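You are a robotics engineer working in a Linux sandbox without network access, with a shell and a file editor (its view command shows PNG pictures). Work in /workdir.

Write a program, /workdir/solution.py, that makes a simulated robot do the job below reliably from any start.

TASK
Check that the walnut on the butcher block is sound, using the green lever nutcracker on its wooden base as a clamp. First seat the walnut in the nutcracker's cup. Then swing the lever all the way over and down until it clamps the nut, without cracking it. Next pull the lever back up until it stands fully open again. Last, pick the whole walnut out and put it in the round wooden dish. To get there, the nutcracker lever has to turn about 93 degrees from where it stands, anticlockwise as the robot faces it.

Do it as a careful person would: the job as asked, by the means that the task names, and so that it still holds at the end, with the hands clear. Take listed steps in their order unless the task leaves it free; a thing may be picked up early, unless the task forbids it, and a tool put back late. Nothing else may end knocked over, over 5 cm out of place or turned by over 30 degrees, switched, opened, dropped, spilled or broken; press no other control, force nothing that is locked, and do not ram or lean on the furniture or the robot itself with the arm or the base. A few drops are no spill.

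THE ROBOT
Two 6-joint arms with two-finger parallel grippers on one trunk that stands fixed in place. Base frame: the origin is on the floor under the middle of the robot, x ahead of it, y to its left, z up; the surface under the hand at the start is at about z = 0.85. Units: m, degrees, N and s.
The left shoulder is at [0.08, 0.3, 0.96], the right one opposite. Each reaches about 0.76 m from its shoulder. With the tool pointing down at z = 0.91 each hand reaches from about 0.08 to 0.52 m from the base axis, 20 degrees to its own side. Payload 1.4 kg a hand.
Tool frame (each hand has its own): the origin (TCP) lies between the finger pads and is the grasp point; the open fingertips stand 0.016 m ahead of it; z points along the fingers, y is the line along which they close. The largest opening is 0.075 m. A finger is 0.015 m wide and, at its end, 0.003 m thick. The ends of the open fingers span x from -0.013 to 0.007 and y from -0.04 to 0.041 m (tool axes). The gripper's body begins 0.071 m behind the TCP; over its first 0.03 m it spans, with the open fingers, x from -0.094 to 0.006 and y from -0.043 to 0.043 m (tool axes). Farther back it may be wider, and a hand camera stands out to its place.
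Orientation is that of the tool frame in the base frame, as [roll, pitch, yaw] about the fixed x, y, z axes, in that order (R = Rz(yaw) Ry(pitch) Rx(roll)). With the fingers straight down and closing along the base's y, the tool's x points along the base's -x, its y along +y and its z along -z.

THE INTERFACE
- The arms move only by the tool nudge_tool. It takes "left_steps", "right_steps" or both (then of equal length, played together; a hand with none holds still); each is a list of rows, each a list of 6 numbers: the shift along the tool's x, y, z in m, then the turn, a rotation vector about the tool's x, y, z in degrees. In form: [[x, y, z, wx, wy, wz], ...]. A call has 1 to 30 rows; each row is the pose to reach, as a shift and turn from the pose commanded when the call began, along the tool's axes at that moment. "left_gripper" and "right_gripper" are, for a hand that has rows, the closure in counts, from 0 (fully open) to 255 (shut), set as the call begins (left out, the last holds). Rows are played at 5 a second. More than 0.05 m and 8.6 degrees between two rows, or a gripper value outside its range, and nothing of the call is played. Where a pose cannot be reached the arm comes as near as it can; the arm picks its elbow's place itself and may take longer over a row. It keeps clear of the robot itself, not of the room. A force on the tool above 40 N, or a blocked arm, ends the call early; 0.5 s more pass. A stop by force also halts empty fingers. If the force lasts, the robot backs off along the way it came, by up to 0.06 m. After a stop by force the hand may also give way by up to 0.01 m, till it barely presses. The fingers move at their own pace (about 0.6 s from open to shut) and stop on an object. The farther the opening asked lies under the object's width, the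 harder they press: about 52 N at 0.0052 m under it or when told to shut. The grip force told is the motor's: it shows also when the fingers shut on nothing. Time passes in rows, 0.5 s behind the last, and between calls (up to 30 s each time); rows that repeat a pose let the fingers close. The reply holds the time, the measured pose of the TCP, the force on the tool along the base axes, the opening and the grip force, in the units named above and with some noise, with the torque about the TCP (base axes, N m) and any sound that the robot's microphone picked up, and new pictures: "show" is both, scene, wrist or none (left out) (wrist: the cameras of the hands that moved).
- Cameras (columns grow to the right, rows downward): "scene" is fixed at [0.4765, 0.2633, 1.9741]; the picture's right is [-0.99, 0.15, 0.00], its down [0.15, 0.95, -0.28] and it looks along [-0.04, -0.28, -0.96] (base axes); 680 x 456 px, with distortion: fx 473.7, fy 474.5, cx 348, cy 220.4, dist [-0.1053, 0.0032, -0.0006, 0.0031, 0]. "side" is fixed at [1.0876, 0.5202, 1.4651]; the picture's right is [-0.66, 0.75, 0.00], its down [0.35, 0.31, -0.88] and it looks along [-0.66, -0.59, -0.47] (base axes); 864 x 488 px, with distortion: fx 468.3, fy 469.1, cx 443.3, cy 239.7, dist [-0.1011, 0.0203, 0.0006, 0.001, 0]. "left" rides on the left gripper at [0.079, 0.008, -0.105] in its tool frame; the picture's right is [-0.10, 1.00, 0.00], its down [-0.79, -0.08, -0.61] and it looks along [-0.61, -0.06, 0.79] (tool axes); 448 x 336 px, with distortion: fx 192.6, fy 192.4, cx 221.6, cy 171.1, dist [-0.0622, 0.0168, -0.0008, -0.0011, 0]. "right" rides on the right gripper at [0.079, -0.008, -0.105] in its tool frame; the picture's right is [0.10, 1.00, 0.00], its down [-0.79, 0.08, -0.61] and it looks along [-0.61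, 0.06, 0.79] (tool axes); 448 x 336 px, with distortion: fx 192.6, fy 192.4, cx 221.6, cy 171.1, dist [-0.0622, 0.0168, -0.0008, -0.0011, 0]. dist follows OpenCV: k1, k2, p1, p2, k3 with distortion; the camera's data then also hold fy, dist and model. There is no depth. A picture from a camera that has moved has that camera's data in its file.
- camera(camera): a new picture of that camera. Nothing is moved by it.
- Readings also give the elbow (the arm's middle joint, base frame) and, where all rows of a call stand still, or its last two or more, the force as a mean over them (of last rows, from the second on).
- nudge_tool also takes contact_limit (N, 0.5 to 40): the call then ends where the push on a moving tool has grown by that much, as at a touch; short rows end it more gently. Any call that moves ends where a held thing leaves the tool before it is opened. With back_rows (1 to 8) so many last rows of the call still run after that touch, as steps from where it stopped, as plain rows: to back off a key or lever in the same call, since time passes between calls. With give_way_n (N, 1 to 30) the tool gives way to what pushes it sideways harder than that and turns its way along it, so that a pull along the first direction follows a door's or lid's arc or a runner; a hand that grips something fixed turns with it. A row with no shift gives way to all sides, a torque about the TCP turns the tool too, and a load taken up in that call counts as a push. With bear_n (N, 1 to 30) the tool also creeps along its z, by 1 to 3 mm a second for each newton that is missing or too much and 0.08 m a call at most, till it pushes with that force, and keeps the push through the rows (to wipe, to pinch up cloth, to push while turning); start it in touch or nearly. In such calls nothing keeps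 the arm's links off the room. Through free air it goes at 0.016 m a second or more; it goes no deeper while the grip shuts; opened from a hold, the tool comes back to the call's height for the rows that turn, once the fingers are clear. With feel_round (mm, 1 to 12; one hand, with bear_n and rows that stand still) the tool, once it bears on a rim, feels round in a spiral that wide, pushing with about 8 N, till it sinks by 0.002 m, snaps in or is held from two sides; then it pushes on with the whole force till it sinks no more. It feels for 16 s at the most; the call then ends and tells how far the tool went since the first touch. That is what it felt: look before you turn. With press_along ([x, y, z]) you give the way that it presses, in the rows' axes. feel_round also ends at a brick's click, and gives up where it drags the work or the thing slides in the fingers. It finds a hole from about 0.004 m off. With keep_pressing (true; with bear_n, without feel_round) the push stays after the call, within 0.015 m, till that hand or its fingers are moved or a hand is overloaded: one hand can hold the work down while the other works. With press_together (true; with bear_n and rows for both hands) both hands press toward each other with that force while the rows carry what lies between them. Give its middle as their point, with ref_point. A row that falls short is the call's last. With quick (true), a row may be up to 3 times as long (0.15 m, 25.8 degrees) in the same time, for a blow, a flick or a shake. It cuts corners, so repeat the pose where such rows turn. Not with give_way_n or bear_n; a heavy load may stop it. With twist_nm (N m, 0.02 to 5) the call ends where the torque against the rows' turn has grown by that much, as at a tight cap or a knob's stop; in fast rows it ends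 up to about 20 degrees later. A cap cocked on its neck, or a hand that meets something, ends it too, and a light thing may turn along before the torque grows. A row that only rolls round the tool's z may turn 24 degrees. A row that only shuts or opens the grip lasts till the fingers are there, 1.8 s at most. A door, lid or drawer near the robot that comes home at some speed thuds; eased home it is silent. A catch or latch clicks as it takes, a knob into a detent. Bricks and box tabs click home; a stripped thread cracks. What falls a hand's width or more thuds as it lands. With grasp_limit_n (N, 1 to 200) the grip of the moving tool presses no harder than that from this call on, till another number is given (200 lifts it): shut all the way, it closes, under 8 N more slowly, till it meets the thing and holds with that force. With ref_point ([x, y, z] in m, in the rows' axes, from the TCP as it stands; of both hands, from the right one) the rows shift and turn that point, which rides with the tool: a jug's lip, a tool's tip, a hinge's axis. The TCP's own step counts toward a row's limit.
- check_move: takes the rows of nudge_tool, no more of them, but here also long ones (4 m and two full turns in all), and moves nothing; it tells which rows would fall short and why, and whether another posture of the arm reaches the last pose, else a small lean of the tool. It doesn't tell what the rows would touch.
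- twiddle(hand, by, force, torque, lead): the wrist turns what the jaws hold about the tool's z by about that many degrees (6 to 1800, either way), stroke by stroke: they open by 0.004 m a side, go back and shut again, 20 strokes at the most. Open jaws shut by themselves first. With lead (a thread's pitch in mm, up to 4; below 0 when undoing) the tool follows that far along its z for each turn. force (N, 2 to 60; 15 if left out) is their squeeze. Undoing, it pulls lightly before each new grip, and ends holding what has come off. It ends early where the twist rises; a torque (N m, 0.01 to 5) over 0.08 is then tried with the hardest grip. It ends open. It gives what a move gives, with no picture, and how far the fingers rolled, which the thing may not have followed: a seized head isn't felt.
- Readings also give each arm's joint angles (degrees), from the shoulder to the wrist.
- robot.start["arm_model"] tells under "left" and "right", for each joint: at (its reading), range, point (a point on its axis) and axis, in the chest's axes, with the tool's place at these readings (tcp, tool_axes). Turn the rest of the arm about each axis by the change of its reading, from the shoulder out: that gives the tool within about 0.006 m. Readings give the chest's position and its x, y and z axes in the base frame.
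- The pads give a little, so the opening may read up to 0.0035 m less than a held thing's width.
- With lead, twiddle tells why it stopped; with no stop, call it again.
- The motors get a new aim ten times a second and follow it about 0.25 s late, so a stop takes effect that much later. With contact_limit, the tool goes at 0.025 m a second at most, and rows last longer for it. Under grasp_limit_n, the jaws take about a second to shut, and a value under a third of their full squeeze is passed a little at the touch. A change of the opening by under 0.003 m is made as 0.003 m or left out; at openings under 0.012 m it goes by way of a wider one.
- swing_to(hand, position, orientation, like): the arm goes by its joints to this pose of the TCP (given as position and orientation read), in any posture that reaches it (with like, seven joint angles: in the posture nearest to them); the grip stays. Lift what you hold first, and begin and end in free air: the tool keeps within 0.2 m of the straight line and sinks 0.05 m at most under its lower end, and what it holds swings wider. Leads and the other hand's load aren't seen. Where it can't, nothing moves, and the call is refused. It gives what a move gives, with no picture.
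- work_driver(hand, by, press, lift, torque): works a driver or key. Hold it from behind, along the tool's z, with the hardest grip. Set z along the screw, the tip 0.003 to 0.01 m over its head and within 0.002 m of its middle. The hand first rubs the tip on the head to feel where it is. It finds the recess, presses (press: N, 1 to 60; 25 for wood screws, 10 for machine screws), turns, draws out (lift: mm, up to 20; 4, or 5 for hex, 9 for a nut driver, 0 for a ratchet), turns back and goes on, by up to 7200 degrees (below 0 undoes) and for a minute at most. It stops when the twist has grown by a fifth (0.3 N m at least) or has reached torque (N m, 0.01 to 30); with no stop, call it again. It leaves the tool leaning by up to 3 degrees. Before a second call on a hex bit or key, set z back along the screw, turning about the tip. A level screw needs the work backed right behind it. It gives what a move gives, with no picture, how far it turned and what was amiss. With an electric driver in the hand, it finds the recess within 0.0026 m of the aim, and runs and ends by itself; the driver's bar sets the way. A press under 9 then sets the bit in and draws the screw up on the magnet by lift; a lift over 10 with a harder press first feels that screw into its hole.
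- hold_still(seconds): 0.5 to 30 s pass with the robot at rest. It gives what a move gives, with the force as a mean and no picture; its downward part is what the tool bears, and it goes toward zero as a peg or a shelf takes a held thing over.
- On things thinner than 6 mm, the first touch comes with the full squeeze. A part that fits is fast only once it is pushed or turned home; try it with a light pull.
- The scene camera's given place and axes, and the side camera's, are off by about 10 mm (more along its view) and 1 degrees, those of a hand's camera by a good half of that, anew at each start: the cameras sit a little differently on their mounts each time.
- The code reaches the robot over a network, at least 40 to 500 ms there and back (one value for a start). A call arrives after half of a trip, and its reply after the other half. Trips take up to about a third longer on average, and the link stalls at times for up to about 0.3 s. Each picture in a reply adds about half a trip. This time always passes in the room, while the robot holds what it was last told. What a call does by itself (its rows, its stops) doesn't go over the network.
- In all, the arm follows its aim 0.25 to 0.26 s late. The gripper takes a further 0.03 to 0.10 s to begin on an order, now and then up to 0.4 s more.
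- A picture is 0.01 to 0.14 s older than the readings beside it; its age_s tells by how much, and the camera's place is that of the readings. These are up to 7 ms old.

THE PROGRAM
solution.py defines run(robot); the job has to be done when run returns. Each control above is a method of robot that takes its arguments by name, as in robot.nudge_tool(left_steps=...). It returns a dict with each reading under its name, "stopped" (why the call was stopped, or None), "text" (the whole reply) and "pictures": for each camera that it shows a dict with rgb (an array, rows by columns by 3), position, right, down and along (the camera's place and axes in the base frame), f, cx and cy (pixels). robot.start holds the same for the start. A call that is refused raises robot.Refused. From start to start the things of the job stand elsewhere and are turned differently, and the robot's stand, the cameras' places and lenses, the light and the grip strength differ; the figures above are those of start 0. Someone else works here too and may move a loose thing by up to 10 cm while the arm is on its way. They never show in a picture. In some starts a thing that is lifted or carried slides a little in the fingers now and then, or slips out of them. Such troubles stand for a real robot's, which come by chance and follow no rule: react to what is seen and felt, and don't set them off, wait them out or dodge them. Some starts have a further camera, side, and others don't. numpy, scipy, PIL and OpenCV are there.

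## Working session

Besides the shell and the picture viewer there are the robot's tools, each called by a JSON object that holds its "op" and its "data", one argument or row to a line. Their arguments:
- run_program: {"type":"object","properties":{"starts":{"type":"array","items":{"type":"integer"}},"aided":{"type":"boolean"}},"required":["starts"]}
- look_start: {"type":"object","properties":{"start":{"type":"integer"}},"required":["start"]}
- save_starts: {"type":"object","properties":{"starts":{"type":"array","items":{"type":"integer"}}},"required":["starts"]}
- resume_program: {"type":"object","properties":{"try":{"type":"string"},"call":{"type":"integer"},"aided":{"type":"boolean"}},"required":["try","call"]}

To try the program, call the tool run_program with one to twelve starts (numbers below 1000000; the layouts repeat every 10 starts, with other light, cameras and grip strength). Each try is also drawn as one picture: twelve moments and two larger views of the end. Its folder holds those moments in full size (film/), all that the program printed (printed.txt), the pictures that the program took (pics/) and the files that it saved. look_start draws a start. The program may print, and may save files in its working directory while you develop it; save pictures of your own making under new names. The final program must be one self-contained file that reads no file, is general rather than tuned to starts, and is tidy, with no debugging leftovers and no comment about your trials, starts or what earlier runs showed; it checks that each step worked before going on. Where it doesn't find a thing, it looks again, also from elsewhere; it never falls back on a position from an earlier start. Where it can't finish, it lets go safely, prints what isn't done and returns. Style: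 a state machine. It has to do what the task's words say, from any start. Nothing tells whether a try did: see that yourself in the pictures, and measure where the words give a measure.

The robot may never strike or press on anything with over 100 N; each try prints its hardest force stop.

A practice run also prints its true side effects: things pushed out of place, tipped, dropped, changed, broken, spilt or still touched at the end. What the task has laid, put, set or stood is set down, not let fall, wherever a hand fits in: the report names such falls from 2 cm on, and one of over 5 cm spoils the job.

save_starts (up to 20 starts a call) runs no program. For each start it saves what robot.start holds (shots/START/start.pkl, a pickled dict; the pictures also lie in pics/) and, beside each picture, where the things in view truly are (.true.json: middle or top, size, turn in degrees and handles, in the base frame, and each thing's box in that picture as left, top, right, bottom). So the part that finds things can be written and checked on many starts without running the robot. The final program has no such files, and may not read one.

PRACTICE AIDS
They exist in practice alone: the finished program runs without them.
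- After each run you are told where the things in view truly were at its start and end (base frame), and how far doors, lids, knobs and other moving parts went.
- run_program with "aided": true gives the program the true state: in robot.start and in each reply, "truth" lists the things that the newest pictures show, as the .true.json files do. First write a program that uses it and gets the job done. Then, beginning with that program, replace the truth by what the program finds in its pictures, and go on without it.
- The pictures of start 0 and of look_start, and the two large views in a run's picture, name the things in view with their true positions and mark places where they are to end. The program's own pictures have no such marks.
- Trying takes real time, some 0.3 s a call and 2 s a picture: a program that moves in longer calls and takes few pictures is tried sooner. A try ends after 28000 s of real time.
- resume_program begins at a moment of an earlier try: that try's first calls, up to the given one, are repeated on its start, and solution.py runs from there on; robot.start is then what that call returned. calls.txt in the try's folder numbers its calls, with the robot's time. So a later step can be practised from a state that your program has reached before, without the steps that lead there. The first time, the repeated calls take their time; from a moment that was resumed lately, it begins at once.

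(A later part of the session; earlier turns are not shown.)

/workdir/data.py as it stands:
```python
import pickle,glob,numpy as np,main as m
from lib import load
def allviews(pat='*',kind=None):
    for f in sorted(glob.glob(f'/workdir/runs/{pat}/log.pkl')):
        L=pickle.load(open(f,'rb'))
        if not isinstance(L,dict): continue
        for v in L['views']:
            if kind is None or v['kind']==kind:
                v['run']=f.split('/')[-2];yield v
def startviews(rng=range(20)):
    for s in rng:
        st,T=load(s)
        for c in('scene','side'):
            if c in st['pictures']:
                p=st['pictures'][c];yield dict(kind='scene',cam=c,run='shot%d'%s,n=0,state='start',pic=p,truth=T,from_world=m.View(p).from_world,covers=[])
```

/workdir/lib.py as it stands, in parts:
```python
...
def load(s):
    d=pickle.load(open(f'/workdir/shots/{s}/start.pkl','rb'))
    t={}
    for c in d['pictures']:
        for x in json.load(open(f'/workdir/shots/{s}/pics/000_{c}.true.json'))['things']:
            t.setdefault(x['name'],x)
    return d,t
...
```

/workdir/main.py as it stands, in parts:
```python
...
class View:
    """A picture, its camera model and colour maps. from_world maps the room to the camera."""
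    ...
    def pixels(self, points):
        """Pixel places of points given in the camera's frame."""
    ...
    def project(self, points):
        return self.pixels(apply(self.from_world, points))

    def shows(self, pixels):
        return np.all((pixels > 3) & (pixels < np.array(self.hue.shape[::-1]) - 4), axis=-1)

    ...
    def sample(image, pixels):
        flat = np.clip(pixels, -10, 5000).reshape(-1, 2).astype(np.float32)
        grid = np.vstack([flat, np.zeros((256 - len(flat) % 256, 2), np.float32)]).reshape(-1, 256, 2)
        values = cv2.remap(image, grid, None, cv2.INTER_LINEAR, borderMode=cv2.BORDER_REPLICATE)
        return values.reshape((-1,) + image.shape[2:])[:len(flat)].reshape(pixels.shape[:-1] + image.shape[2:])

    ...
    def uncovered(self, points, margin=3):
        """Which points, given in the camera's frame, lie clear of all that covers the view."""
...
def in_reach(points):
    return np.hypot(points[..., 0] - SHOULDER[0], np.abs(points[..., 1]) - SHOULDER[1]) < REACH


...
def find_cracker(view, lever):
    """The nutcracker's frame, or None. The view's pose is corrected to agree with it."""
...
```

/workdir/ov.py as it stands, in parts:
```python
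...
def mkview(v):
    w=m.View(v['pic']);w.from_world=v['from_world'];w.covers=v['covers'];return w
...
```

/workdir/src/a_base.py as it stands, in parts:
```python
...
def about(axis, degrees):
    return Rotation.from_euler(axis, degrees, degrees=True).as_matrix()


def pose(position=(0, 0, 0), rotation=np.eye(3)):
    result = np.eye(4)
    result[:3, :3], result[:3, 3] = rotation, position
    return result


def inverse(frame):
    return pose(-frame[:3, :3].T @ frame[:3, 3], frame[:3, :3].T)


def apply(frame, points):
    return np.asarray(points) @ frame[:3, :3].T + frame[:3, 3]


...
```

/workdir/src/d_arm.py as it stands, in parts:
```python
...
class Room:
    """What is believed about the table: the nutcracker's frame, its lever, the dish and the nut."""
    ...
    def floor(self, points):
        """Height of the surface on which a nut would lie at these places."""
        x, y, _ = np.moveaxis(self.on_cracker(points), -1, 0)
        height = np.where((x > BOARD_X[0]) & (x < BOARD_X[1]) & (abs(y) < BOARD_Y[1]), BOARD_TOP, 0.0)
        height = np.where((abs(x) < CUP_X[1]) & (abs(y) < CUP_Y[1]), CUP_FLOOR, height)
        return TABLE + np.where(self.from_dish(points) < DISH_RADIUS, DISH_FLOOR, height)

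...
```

{"op": "run_program", "data": {
  "starts": [28,29,30,32,33,34,35,37],
  "aided": true
}}

```text
start 28: the program ran to its end; ended at 222 s after 124 calls; force stops 0; side effects: none; picture: runs/008_start28/film.png
truly, at the start (base frame, m): walnut middle [0.59, 0.255, 0.865], turned 129.0 degrees; nutcracker cup top [0.54, -0.03, 0.871], turned 90.0 degrees; nutcracker lever middle [0.54, -0.093, 1.043], turned to 95.0 degrees (shut -9.0, open 95.0); nut dish middle [0.58, -0.304, 0.866], turned -75.0 degrees; lever nutcracker middle [0.54, 0.05, 0.883], turned 90.0 degrees; tin cup middle [0.797, -0.37, 0.892], turned -180.0 degrees; flour crock middle [0.49, -0.697, 0.995], turned 180.0 degrees; butter churn middle [0.82, 0.32, 0.938], turned -90.0 degrees; churn crank middle [0.82, 0.297, 0.971], turned to -0.0 degrees (shut 0.0, open 360.0)
truly, at the end (base frame, m): walnut middle [0.564, -0.318, 0.869], turned 115.0 degrees; nutcracker cup top [0.539, -0.031, 0.871], turned 90.0 degrees; nutcracker lever middle [0.54, -0.094, 1.043], turned to 95.0 degrees (shut -9.0, open 95.0); nut dish middle [0.58, -0.304, 0.866], turned -75.0 degrees; flour crock middle [0.49, -0.697, 0.995], turned 180.0 degrees; crock lid middle [0.49, -0.697, 1.174], turned 180.0 degrees
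truly, parts that move: nutcracker lever turns from -9 (shut) to 95 (open) degrees: 95 at the start, 3.3 to 95 on the way, 95 at the end; churn crank turns from 0 (shut) to 360 (open) degrees: -0 at the start, -0 to -0 on the way, -0 at the end; coffee mill crank turns from 0 (shut) to 360 (open) degrees: 0 at the start, 0 to 0 on the way, 0 at the end
Done: the walnut was clamped, the lever stands open and the walnut lies in the dish.

start 29: the program ran to its end; ended at 232 s after 124 calls; force stops 0; side effects: none; picture: runs/008_start29/film.png
truly, at the start (base frame, m): walnut middle [0.568, 0.274, 0.865], turned 177.0 degrees; nutcracker cup top [0.54, -0.03, 0.871], turned 90.0 degrees; nutcracker lever middle [0.54, -0.093, 1.043], turned to 95.0 degrees (shut -9.0, open 95.0); nut dish middle [0.477, -0.249, 0.866], turned 26.0 degrees; lever nutcracker middle [0.54, 0.05, 0.883], turned 90.0 degrees; butter churn middle [0.82, 0.32, 0.938], turned -90.0 degrees; churn crank middle [0.82, 0.297, 0.971], turned to -0.0 degrees (shut 0.0, open 360.0); flour crock middle [0.49, -0.697, 0.995], turned 180.0 degrees
truly, at the end (base frame, m): walnut middle [0.468, -0.254, 0.87], turned 126.0 degrees; nutcracker cup top [0.54, -0.029, 0.871], turned 90.0 degrees; nutcracker lever middle [0.54, -0.092, 1.043], turned to 95.0 degrees (shut -9.0, open 95.0); nut dish middle [0.477, -0.249, 0.866], turned 26.0 degrees; flour crock middle [0.49, -0.697, 0.995], turned 180.0 degrees; crock lid middle [0.49, -0.697, 1.174], turned 180.0 degrees
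truly, parts that move: nutcracker lever turns from -9 (shut) to 95 (open) degrees: 95 at the start, 1.9 to 95 on the way, 95 at the end; churn crank turns from 0 (shut) to 360 (open) degrees: -0 at the start, -0 to -0 on the way, -0 at the end; coffee mill crank turns from 0 (shut) to 360 (open) degrees: 0 at the start, 0 to 0 on the way, 0 at the end
Done: the walnut was clamped, the lever stands open and the walnut lies in the dish.

start 30: the program ran to its end; ended at 185 s after 130 calls; force stops 0; side effects: none; picture: runs/008_start30/film.png
truly, at the start (base frame, m): walnut middle [0.589, 0.304, 0.865], turned 76.0 degrees; nutcracker cup top [0.54, -0.03, 0.871], turned 90.0 degrees; nutcracker lever middle [0.54, -0.093, 1.043], turned to 95.0 degrees (shut -9.0, open 95.0); nut dish middle [0.55, -0.328, 0.866], turned 160.0 degrees; lever nutcracker middle [0.54, 0.05, 0.883], turned 90.0 degrees; flour crock middle [0.49, -0.697, 0.995], turned 180.0 degrees; butter churn middle [0.82, 0.32, 0.938], turned -90.0 degrees; churn crank middle [0.82, 0.297, 0.971], turned to -0.0 degrees (shut 0.0, open 360.0)
truly, at the end (base frame, m): walnut middle [0.542, -0.329, 0.869], turned -2.0 degrees; nutcracker cup top [0.54, -0.03, 0.871], turned 90.0 degrees; nutcracker lever middle [0.54, -0.093, 1.043], turned to 95.0 degrees (shut -9.0, open 95.0); nut dish middle [0.55, -0.328, 0.866], turned 160.0 degrees; flour crock middle [0.49, -0.697, 0.995], turned 180.0 degrees; crock lid middle [0.49, -0.697, 1.174], turned 180.0 degrees
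truly, parts that move: nutcracker lever turns from -9 (shut) to 95 (open) degrees: 95 at the start, 2.5 to 95 on the way, 95 at the end; churn crank turns from 0 (shut) to 360 (open) degrees: -0 at the start, -0 to -0 on the way, -0 at the end; coffee mill crank turns from 0 (shut) to 360 (open) degrees: 0 at the start, 0 to 0 on the way, 0 at the end
Done: the walnut was clamped, the lever stands open and the walnut lies in the dish.

start 32: the program ran to its end; ended at 224 s after 128 calls; force stops 0; side effects: none; picture: runs/008_start32/film.png
truly, at the start (base frame, m): walnut middle [0.403, 0.256, 0.865], turned -103.0 degrees; nutcracker cup top [0.54, -0.03, 0.871], turned 90.0 degrees; nutcracker lever middle [0.54, -0.093, 1.043], turned to 95.0 degrees (shut -9.0, open 95.0); nut dish middle [0.488, -0.32, 0.866], turned 155.0 degrees; lever nutcracker middle [0.54, 0.05, 0.883], turned 90.0 degrees; flour crock middle [0.49, -0.697, 0.995], turned 180.0 degrees
truly, at the end (base frame, m): walnut middle [0.483, -0.315, 0.869], turned -174.0 degrees; nutcracker cup top [0.541, -0.03, 0.871], turned 90.0 degrees; nutcracker lever middle [0.54, -0.092, 1.043], turned to 95.0 degrees (shut -9.0, open 95.0); nut dish middle [0.488, -0.32, 0.866], turned 155.0 degrees; flour crock middle [0.49, -0.697, 0.995], turned 180.0 degrees; crock lid middle [0.49, -0.697, 1.174], turned 180.0 degrees
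truly, parts that move: nutcracker lever turns from -9 (shut) to 95 (open) degrees: 95 at the start, 1 to 95 on the way, 95 at the end; churn crank turns from 0 (shut) to 360 (open) degrees: -0 at the start, -0 to -0 on the way, -0 at the end; coffee mill crank turns from 0 (shut) to 360 (open) degrees: 0 at the start, 0 to 0 on the way, 0 at the end
Done: the walnut was clamped, the lever stands open and the walnut lies in the dish.

start 33: the program ran to its end; ended at 208 s after 124 calls; force stops 0; side effects: none; picture: runs/008_start33/film.png
truly, at the start (base frame, m): walnut middle [0.51, 0.278, 0.865], turned 48.0 degrees; nutcracker cup top [0.54, -0.08, 0.871], turned 90.0 degrees; nutcracker lever middle [0.54, -0.143, 1.043], turned to 95.0 degrees (shut -9.0, open 95.0); nut dish middle [0.585, -0.313, 0.866], turned 39.0 degrees; lever nutcracker middle [0.54, 0.0, 0.883], turned 90.0 degrees; tin cup middle [0.797, -0.42, 0.892], turned -180.0 degrees
truly, at the end (base frame, m): walnut middle [0.575, -0.315, 0.869], turned -4.0 degrees; nutcracker cup top [0.54, -0.08, 0.871], turned 89.0 degrees; nutcracker lever middle [0.539, -0.142, 1.043], turned to 95.0 degrees (shut -9.0, open 95.0); nut dish middle [0.585, -0.313, 0.866], turned 39.0 degrees; flour crock middle [0.49, -0.747, 0.995], turned 180.0 degrees; crock lid middle [0.49, -0.747, 1.174], turned 180.0 degrees
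truly, parts that move: nutcracker lever turns from -9 (shut) to 95 (open) degrees: 95 at the start, 2.8 to 95 on the way, 95 at the end; churn crank turns from 0 (shut) to 360 (open) degrees: -0 at the start, -0 to -0 on the way, -0 at the end; coffee mill crank turns from 0 (shut) to 360 (open) degrees: 0 at the start, 0 to 0 on the way, 0 at the end
Done: the walnut was clamped, the lever stands open and the walnut lies in the dish.

start 34: the program ran to its end; ended at 185 s after 125 calls; force stops 0; side effects: none; picture: runs/008_start34/film.png
truly, at the start (base frame, m): walnut middle [0.403, 0.234, 0.865], turned 33.0 degrees; nutcracker cup top [0.54, -0.03, 0.871], turned 90.0 degrees; nutcracker lever middle [0.54, -0.093, 1.043], turned to 95.0 degrees (shut -9.0, open 95.0); nut dish middle [0.619, -0.215, 0.866], turned 176.0 degrees; lever nutcracker middle [0.54, 0.05, 0.883], turned 90.0 degrees; tin cup middle [0.797, -0.37, 0.892], turned -180.0 degrees; flour crock middle [0.49, -0.697, 0.995], turned 180.0 degrees; butter churn middle [0.82, 0.32, 0.938], turned -90.0 degrees; churn crank middle [0.82, 0.297, 0.971], turned to -0.0 degrees (shut 0.0, open 360.0)
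truly, at the end (base frame, m): walnut middle [0.605, -0.235, 0.87], turned -13.0 degrees; nutcracker cup top [0.54, -0.031, 0.871], turned 90.0 degrees; nutcracker lever middle [0.54, -0.094, 1.043], turned to 95.0 degrees (shut -9.0, open 95.0); nut dish middle [0.619, -0.215, 0.866], turned 176.0 degrees; flour crock middle [0.49, -0.697, 0.995], turned 180.0 degrees; crock lid middle [0.49, -0.697, 1.174], turned 180.0 degrees
truly, parts that move: nutcracker lever turns from -9 (shut) to 95 (open) degrees: 95 at the start, 2.5 to 95 on the way, 95 at the end; churn crank turns from 0 (shut) to 360 (open) degrees: -0 at the start, -0 to -0 on the way, -0 at the end; coffee mill crank turns from 0 (shut) to 360 (open) degrees: 0 at the start, 0 to 0 on the way, 0 at the end
Done: the walnut was clamped, the lever stands open and the walnut lies in the dish.

start 35: the program ran to its end; ended at 207 s after 121 calls; force stops 0; side effects: none; picture: runs/008_start35/film.png
truly, at the start (base frame, m): walnut middle [0.394, 0.204, 0.865], turned -13.0 degrees; nutcracker cup top [0.54, -0.08, 0.871], turned 90.0 degrees; nutcracker lever middle [0.54, -0.143, 1.043], turned to 95.0 degrees (shut -9.0, open 95.0); nut dish middle [0.533, -0.305, 0.866], turned 48.0 degrees; lever nutcracker middle [0.54, 0.0, 0.883], turned 90.0 degrees; tin cup middle [0.797, -0.42, 0.892], turned -180.0 degrees; butter churn middle [0.82, 0.27, 0.938], turned -90.0 degrees; churn crank middle [0.82, 0.247, 0.971], turned to -0.0 degrees (shut 0.0, open 360.0)
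truly, at the end (base frame, m): walnut middle [0.533, -0.295, 0.869], turned -46.0 degrees; nutcracker cup top [0.54, -0.08, 0.871], turned 90.0 degrees; nutcracker lever middle [0.54, -0.143, 1.043], turned to 95.0 degrees (shut -9.0, open 95.0); nut dish middle [0.533, -0.305, 0.866], turned 48.0 degrees; flour crock middle [0.49, -0.747, 0.995], turned 180.0 degrees; crock lid middle [0.49, -0.747, 1.174], turned 180.0 degrees
truly, parts that move: nutcracker lever turns from -9 (shut) to 95 (open) degrees: 95 at the start, 4.2 to 95 on the way, 95 at the end; churn crank turns from 0 (shut) to 360 (open) degrees: -0 at the start, -0 to -0 on the way, -0 at the end; coffee mill crank turns from 0 (shut) to 360 (open) degrees: 0 at the start, 0 to 0 on the way, 0 at the end
Done: the walnut was clamped, the lever stands open and the walnut lies in the dish.

start 37: the program ran to its end; ended at 181 s after 126 calls; force stops 0; side effects: none; picture: runs/008_start37/film.png
truly, at the start (base frame, m): walnut middle [0.395, 0.267, 0.865], turned 8.0 degrees; nutcracker cup top [0.54, -0.03, 0.871], turned 90.0 degrees; nutcracker lever middle [0.54, -0.093, 1.043], turned to 95.0 degrees (shut -9.0, open 95.0); nut dish middle [0.474, -0.263, 0.866], turned 130.0 degrees; lever nutcracker middle [0.54, 0.05, 0.883], turned 90.0 degrees; flour crock middle [0.49, -0.697, 0.995], turned 180.0 degrees
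truly, at the end (base frame, m): walnut middle [0.456, -0.275, 0.87], turned -65.0 degrees; nutcracker cup top [0.541, -0.029, 0.871], turned 89.0 degrees; nutcracker lever middle [0.54, -0.092, 1.043], turned to 95.0 degrees (shut -9.0, open 95.0); nut dish middle [0.474, -0.263, 0.866], turned 130.0 degrees; flour crock middle [0.49, -0.697, 0.995], turned 180.0 degrees; crock lid middle [0.49, -0.697, 1.174], turned 180.0 degrees
truly, parts that move: nutcracker lever turns from -9 (shut) to 95 (open) degrees: 95 at the start, 2.1 to 95 on the way, 95 at the end; churn crank turns from 0 (shut) to 360 (open) degrees: -0 at the start, -0 to -0 on the way, -0 at the end; coffee mill crank turns from 0 (shut) to 360 (open) degrees: 0 at the start, 0 to 0 on the way, 0 at the end
Done: the walnut was clamped, the lever stands open and the walnut lies in the dish.
```

```bash
cd /workdir && cat > nutdev.py <<'E'
from data import *
import cv2,time,os
from ov import mkview
def dataset():
    if os.path.exists('nutset.pkl'): return pickle.load(open('nutset.pkl','rb'))
    out=[];seen=set()
    for v in list(allviews('0*'))+list(startviews()):
        T=v['truth']
        if 'walnut' not in T or v['run'].startswith('004'): continue
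        C=m.pose(T['nutcracker cup']['top'][:2]+[.85],m.about('z',T['nutcracker cup']['yaw']));c=np.array(T['walnut']['centre'])
        if v['kind']=='scene':
            key=(v['run'].split('_')[-1],v['cam'],tuple(np.round(c,2)))
            if key in seen or v['run'].startswith('shot'): continue
            seen.add(key);w=m.View(v['pic']);f=m.find_cracker(w,95)
            if f is None: print('no cracker',v['run'],v['cam'],w.fit);continue
            v['from_world']=w.from_world@f@m.inverse(C)
        elif v['held'] is not None or v['state'] not in('pick','place','take_handle'): continue
        else: v['from_world']=v['from_world']@v['cracker']@m.inverse(C)
        v['C']=C;v['c']=c;v['dish']=np.array(T['nut dish']['centre']);out.append(v)
    pickle.dump(out,open('nutset.pkl','wb'));return out
if __name__=='__main__':
    if os.path.exists('nutset.pkl'): os.remove('nutset.pkl')
    D=dataset();import collections;print(collections.Counter(v['cam'] for v in D))
E
python3 nutdev.py
```

```text
Counter({'left': 118, 'right': 66, 'scene': 60, 'side': 58})
```

```bash
cd /workdir && cat > t14.py <<'E'
from nutdev import *
from scipy.ndimage import maximum_filter
np.set_printoptions(precision=2,suppress=True,linewidth=200)
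D=dataset();N=24;th=np.arange(N)*2*np.pi/N
def omap(w,sig,eps):
    L=cv2.GaussianBlur(w.log,(0,0),sig) if sig else w.log
    ch=np.dstack([L[...,1],2.5*(L[...,0]-L[...,1]),1.0*(L[...,1]-L[...,2])])
    gx=cv2.Sobel(ch,-1,1,0)/8;gy=cv2.Sobel(ch,-1,0,1)/8
    e=(gx*gx+gy*gy).sum(-1)
    return np.dstack([(gx*gx-gy*gy).sum(-1),2*(gx*gy).sum(-1)])/(e+eps**2)[...,None]
def feats(w,cs,O):
    X=m.apply(w.from_world,cs);ray=X/np.linalg.norm(X,axis=1,keepdims=True)
    e1=np.cross(ray,w.from_world[:3,2]+1e-3);e1/=np.linalg.norm(e1,axis=1,keepdims=True);e2=np.cross(e1,ray)
    p=w.pixels(X);j1=w.pixels(X+.0145*e1)-p;j2=w.pixels(X+.0145*e2)-p
    d=j1[:,None]*np.cos(th)[:,None]+j2[:,None]*np.sin(th)[:,None];t=-j1[:,None]*np.sin(th)[:,None]+j2[:,None]*np.cos(th)[:,None]
    n2=-np.stack([t[...,0]**2-t[...,1]**2,2*t[...,0]*t[...,1]],-1)/(t*t).sum(-1,keepdims=True)
    ev=np.array([(w.sample(O,p[:,None]+k*d)*n2).sum(-1) for k in(.92,1.02,1.12,1.22,1.32)])
    best=ev.max(0)
    S=lambda im,k:w.sample(im,p[:,None]+k*d)
    inn=np.concatenate([S(w.log,.25),S(w.log,.6)],1);out=S(w.log,1.6)
    mi=inn.mean(1);mo=np.median(out,1)
    rg=lambda a:a[...,0]-a[...,1];gb=lambda a:a[...,1]-a[...,2]
    hue=lambda k:S(w.hue,k)
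    F=dict(ring=best.mean(1),ringmean=ev.mean((0,2)),low=np.sort(best,1)[:,:N//2].mean(1),pair=np.minimum(best[:,:N//2],best[:,N//2:]).mean(1),
      wood=np.concatenate([S(w.wood,.25),S(w.wood,.7)],1).mean(1),dark=np.clip(mi[:,1]-mo[:,1],-1,.3),std=np.minimum(inn[...,1].std(1),.4),
      drg=np.clip(rg(mi)-rg(mo),-.15,.15),dgb=np.clip(gb(mi)-gb(mo),-.3,.3),dhue=np.clip(hue(.5).mean(1)-np.median(hue(1.6),1),-5,5),
      under=np.clip(S(w.log,1.35)[...,1].min(1)-mi[:,1],-1,.3),
      top=(S(w.log,.7)[...,1]*np.sin(th)).mean(1),rim=np.clip(S(w.log,.3)[...,1].mean(1)-S(w.log,.9)[...,1].mean(1),-.4,.4),
      blue=np.clip((lambda a,b:(a[...,2]-a[...,0]).mean(1)-(b[...,2]-b[...,0]).mean(1))(S(w.log,.3),S(w.log,.85)),-.2,.2),
      inring=(w.sample(O,p[:,None]+.7*d)*n2).sum(-1).mean(1),outring=(w.sample(O,p[:,None]+1.65*d)*n2).sum(-1).mean(1))
    ok=w.shows(p)&w.uncovered(X)&(X[:,2]>.05)
    return F,ok,np.linalg.norm(j1,axis=1)
rows=[]
for i,v in enumerate(D):
    w=mkview(v);room=m.Room();room.cracker=v['C'];room.dish=v['dish'];c=v['c']
    Xc=m.apply(w.from_world,c);dist=np.linalg.norm(Xc);wrist=v['kind']=='look'
    if not w.shows(w.project(c)) or not w.uncovered(Xc[None],8)[0]: continue
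    if wrist and dist>.25: continue
    g=np.stack(np.meshgrid(*( [np.arange(-.12,.12,.0025)+c[k]+.001 for k in(0,1)] if wrist else [np.arange(.34,.72,.003),np.arange(-.5,.5,.003)]),indexing='ij'),-1)
    cs=np.dstack([g,0*g[...,0]]);cs[...,2]=room.floor(cs)+.0145;cs=cs.reshape(-1,3)
    O=omap(w,1.0 if wrist else 0,.012 if wrist else .025)
    F,ok,r=feats(w,cs,O);ok&=m.in_reach(cs)
    s=(F['ring']*ok*(F['wood']>.4)).reshape(g.shape[:2]);pk=np.flatnonzero((s==maximum_filter(s,5))&(s>0));pk=pk[np.argsort(-s.ravel()[pk])][:40]
    ray=Xc/dist;off=m.apply(w.from_world,cs[pk])-Xc;perp=np.linalg.norm(off-np.outer(off@ray,ray),axis=1)
    for k,pp in zip(pk,perp): rows.append((i,v['cam'],pp,{a:b[k] for a,b in F.items()},cs[k],r[k]))
pickle.dump(rows,open('rows.pkl','wb'))
E
time python3 t14.py; cat > t15.py <<'E'
import pickle,numpy as np,sys
from nutdev import dataset
from scipy.optimize import minimize
np.set_printoptions(precision=2,suppress=True,linewidth=200)
D=dataset();rows=pickle.load(open('rows.pkl','rb'))
for cams in(('left','right'),('scene',),('side',)):
    R=[r for r in rows if r[1] in cams];ids=np.array([r[0] for r in R]);pp=np.array([r[2] for r in R]);allk=list(R[0][3])
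    pos=np.zeros(len(R),bool)
    for i in set(ids):
        k=np.flatnonzero((ids==i)&(pp<.008))
        if len(k): pos[k[0]]=True
    neg=pp>.011
    def ev(keys,show=False):
        X=np.array([[r[3][k] for k in keys] for r in R],float);sd=X.std(0);Z=(X-X.mean(0))/sd
        def f(w):
            s=Z@w[1:]+w[0];return 10*np.logaddexp(0,-s[pos]).sum()+np.logaddexp(0,s[neg]).sum()+.5*(w[1:]**2).sum()
        o=minimize(f,np.zeros(len(keys)+1));W=o.x[1:]/sd;W/=abs(W[0]);s=X@W;bad=[];mg=[]
        for i in sorted(set(ids)):
            a=s[(ids==i)&(pp<.008)].max(initial=-9);b=s[(ids==i)&neg].max(initial=-9);mg.append((a-b,a,b))
            if a<b: bad.append((D[i]['run'][-2:],D[i]['n']))
        if show: print(cams,dict(zip(keys,W.round(2).tolist())),'loss %.0f'%o.fun,'bad',len(bad),'of',len(mg),bad[:10],'margin',np.percentile(np.array(mg)[:,0],(5,10,50)),'pos',np.percentile(np.array(mg)[:,1],(2,10,50)),'neg',np.percentile(np.array(mg)[:,2],(50,90,100)))
        return o.fun
    keys=['ring'];ev(keys,True)
    for _ in range(5):
        keys.append(min((k for k in allk if k not in keys),key=lambda k:ev(keys+[k])));ev(keys,True)
E
python3 t15.py
```

```text
('left', 'right') {'ring': 1.0} loss 277 bad 16 of 124 [('20', 15), ('25', 115), ('25', 117), ('26', 121), ('26', 123), ('31', 159), ('28', 13), ('28', 121), ('30', 13), ('30', 15)] margin [-0.14 -0.02  0.12] pos [-9.    0.73  0.82] neg [0.7  0.78 0.87]
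('left', 'right') {'ring': 1.0, 'top': 0.4} loss 198 bad 11 of 124 [('20', 15), ('25', 115), ('25', 117), ('31', 159), ('28', 13), ('28', 121), ('30', 13), ('30', 15), ('34', 122), ('35', 100)] margin [-0.1   0.02  0.16] pos [-9.    0.79  0.87] neg [0.71 0.8  0.87]
('left', 'right') {'ring': 1.0, 'top': 0.23, 'ringmean': -0.28} loss 152 bad 11 of 124 [('20', 15), ('25', 115), ('25', 117), ('26', 121), ('31', 159), ('28', 13), ('28', 121), ('30', 15), ('34', 122), ('35', 100)] margin [-0.04  0.03  0.13] pos [-9.    0.68  0.73] neg [0.61 0.67 0.73]
('left', 'right') {'ring': 1.0, 'top': 0.27, 'ringmean': -0.26, 'under': -0.05} loss 116 bad 8 of 124 [('20', 15), ('26', 121), ('31', 159), ('28', 13), ('28', 121), ('34', 122), ('35', 100), ('35', 102)] margin [-0.01  0.04  0.14] pos [-9.    0.72  0.78] neg [0.65 0.7  0.79]
('left', 'right') {'ring': 1.0, 'top': 0.27, 'ringmean': -0.22, 'under': -0.05, 'inring': -0.06} loss 108 bad 7 of 124 [('20', 15), ('31', 159), ('28', 13), ('28', 121), ('34', 122), ('35', 100), ('35', 102)] margin [-0.    0.04  0.15] pos [-9.    0.72  0.79] neg [0.65 0.7  0.8 ]
('left', 'right') {'ring': 1.0, 'top': 0.24, 'ringmean': -0.23, 'under': -0.03, 'inring': -0.06, 'rim': 0.08} loss 99 bad 5 of 124 [('20', 15), ('31', 159), ('28', 13), ('28', 121), ('34', 122)] margin [0.02 0.05 0.16] pos [-9.    0.71  0.78] neg [0.63 0.68 0.79]
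('scene',) {'ring': 1.0} loss 184 bad 4 of 60 [('29', 7), ('33', 7), ('34', 32), ('34', 93)] margin [-0.03  0.01  0.11] pos [0.63 0.7  0.78] neg [0.63 0.76 0.79]
('scene',) {'ring': 1.0, 'under': -0.11} loss 149 bad 2 of 60 [('28', 7), ('34', 93)] margin [0.04 0.05 0.15] pos [0.69 0.76 0.87] neg [0.69 0.78 0.85]
('scene',) {'ring': 1.0, 'under': -0.12, 'inring': -0.17} loss 105 bad 1 of 60 [('34', 93)] margin [0.06 0.07 0.14] pos [0.69 0.73 0.83] neg [0.66 0.74 0.8 ]
('scene',) {'ring': 1.0, 'under': -0.13, 'inring': -0.22, 'dgb': -0.22} loss 89 bad 0 of 60 [] margin [0.05 0.06 0.17] pos [0.7  0.74 0.84] neg [0.66 0.74 0.83]
('scene',) {'ring': 1.0, 'under': -0.15, 'inring': -0.24, 'dgb': -0.24, 'wood': 0.23} loss 81 bad 0 of 60 [] margin [0.05 0.07 0.19] pos [0.93 0.98 1.08] neg [0.88 0.96 1.07]
('scene',) {'ring': 1.0, 'under': -0.12, 'inring': -0.18, 'dgb': -0.2, 'wood': 0.18, 'ringmean': -0.24} loss 73 bad 0 of 60 [] margin [0.05 0.07 0.14] pos [0.79 0.83 0.9 ] neg [0.74 0.8  0.88]
('side',) {'ring': 1.0} loss 239 bad 8 of 58 [('21', 8), ('23', 8), ('26', 8), ('31', 8), ('28', 124), ('30', 8), ('34', 8), ('37', 126)] margin [-9.64 -0.08  0.1 ] pos [-9.    0.63  0.8 ] neg [0.69 0.74 0.75]
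('side',) {'ring': 1.0, 'top': 0.69} loss 138 bad 6 of 58 [('23', 8), ('26', 8), ('31', 8), ('28', 124), ('30', 8), ('37', 126)] margin [-9.71  0.    0.22] pos [-9.    0.76  0.92] neg [0.73 0.77 0.91]
('side',) {'ring': 1.0, 'top': 0.9, 'wood': 0.51} loss 117 bad 6 of 58 [('23', 8), ('26', 8), ('31', 8), ('28', 124), ('30', 8), ('37', 126)] margin [-10.24   0.06   0.27] pos [-9.    1.29  1.48] neg [1.23 1.27 1.5 ]
('side',) {'ring': 1.0, 'top': 0.93, 'wood': 0.49, 'blue': -0.5} loss 103 bad 6 of 58 [('23', 8), ('26', 8), ('31', 8), ('28', 124), ('30', 8), ('37', 126)] margin [-10.25   0.03   0.3 ] pos [-9.    1.34  1.51] neg [1.23 1.29 1.58]
('side',) {'ring': 1.0, 'top': 0.87, 'wood': 0.58, 'blue': -0.84, 'dgb': -0.41} loss 84 bad 6 of 58 [('23', 8), ('26', 8), ('31', 8), ('28', 124), ('30', 8), ('37', 126)] margin [-10.36   0.09   0.29] pos [-9.    1.43  1.58] neg [1.3  1.38 1.65]
('side',) {'ring': 1.0, 'top': 1.05, 'wood': 0.68, 'blue': -0.87, 'dgb': -0.51, 'inring': 0.19} loss 78 bad 6 of 58 [('23', 8), ('26', 8), ('31', 8), ('28', 124), ('30', 8), ('37', 126)] margin [-10.5    0.09   0.31] pos [-9.    1.59  1.74] neg [1.43 1.52 1.83]
real	1m53.364s
user	2m0.815s
sys	0m5.492s
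```

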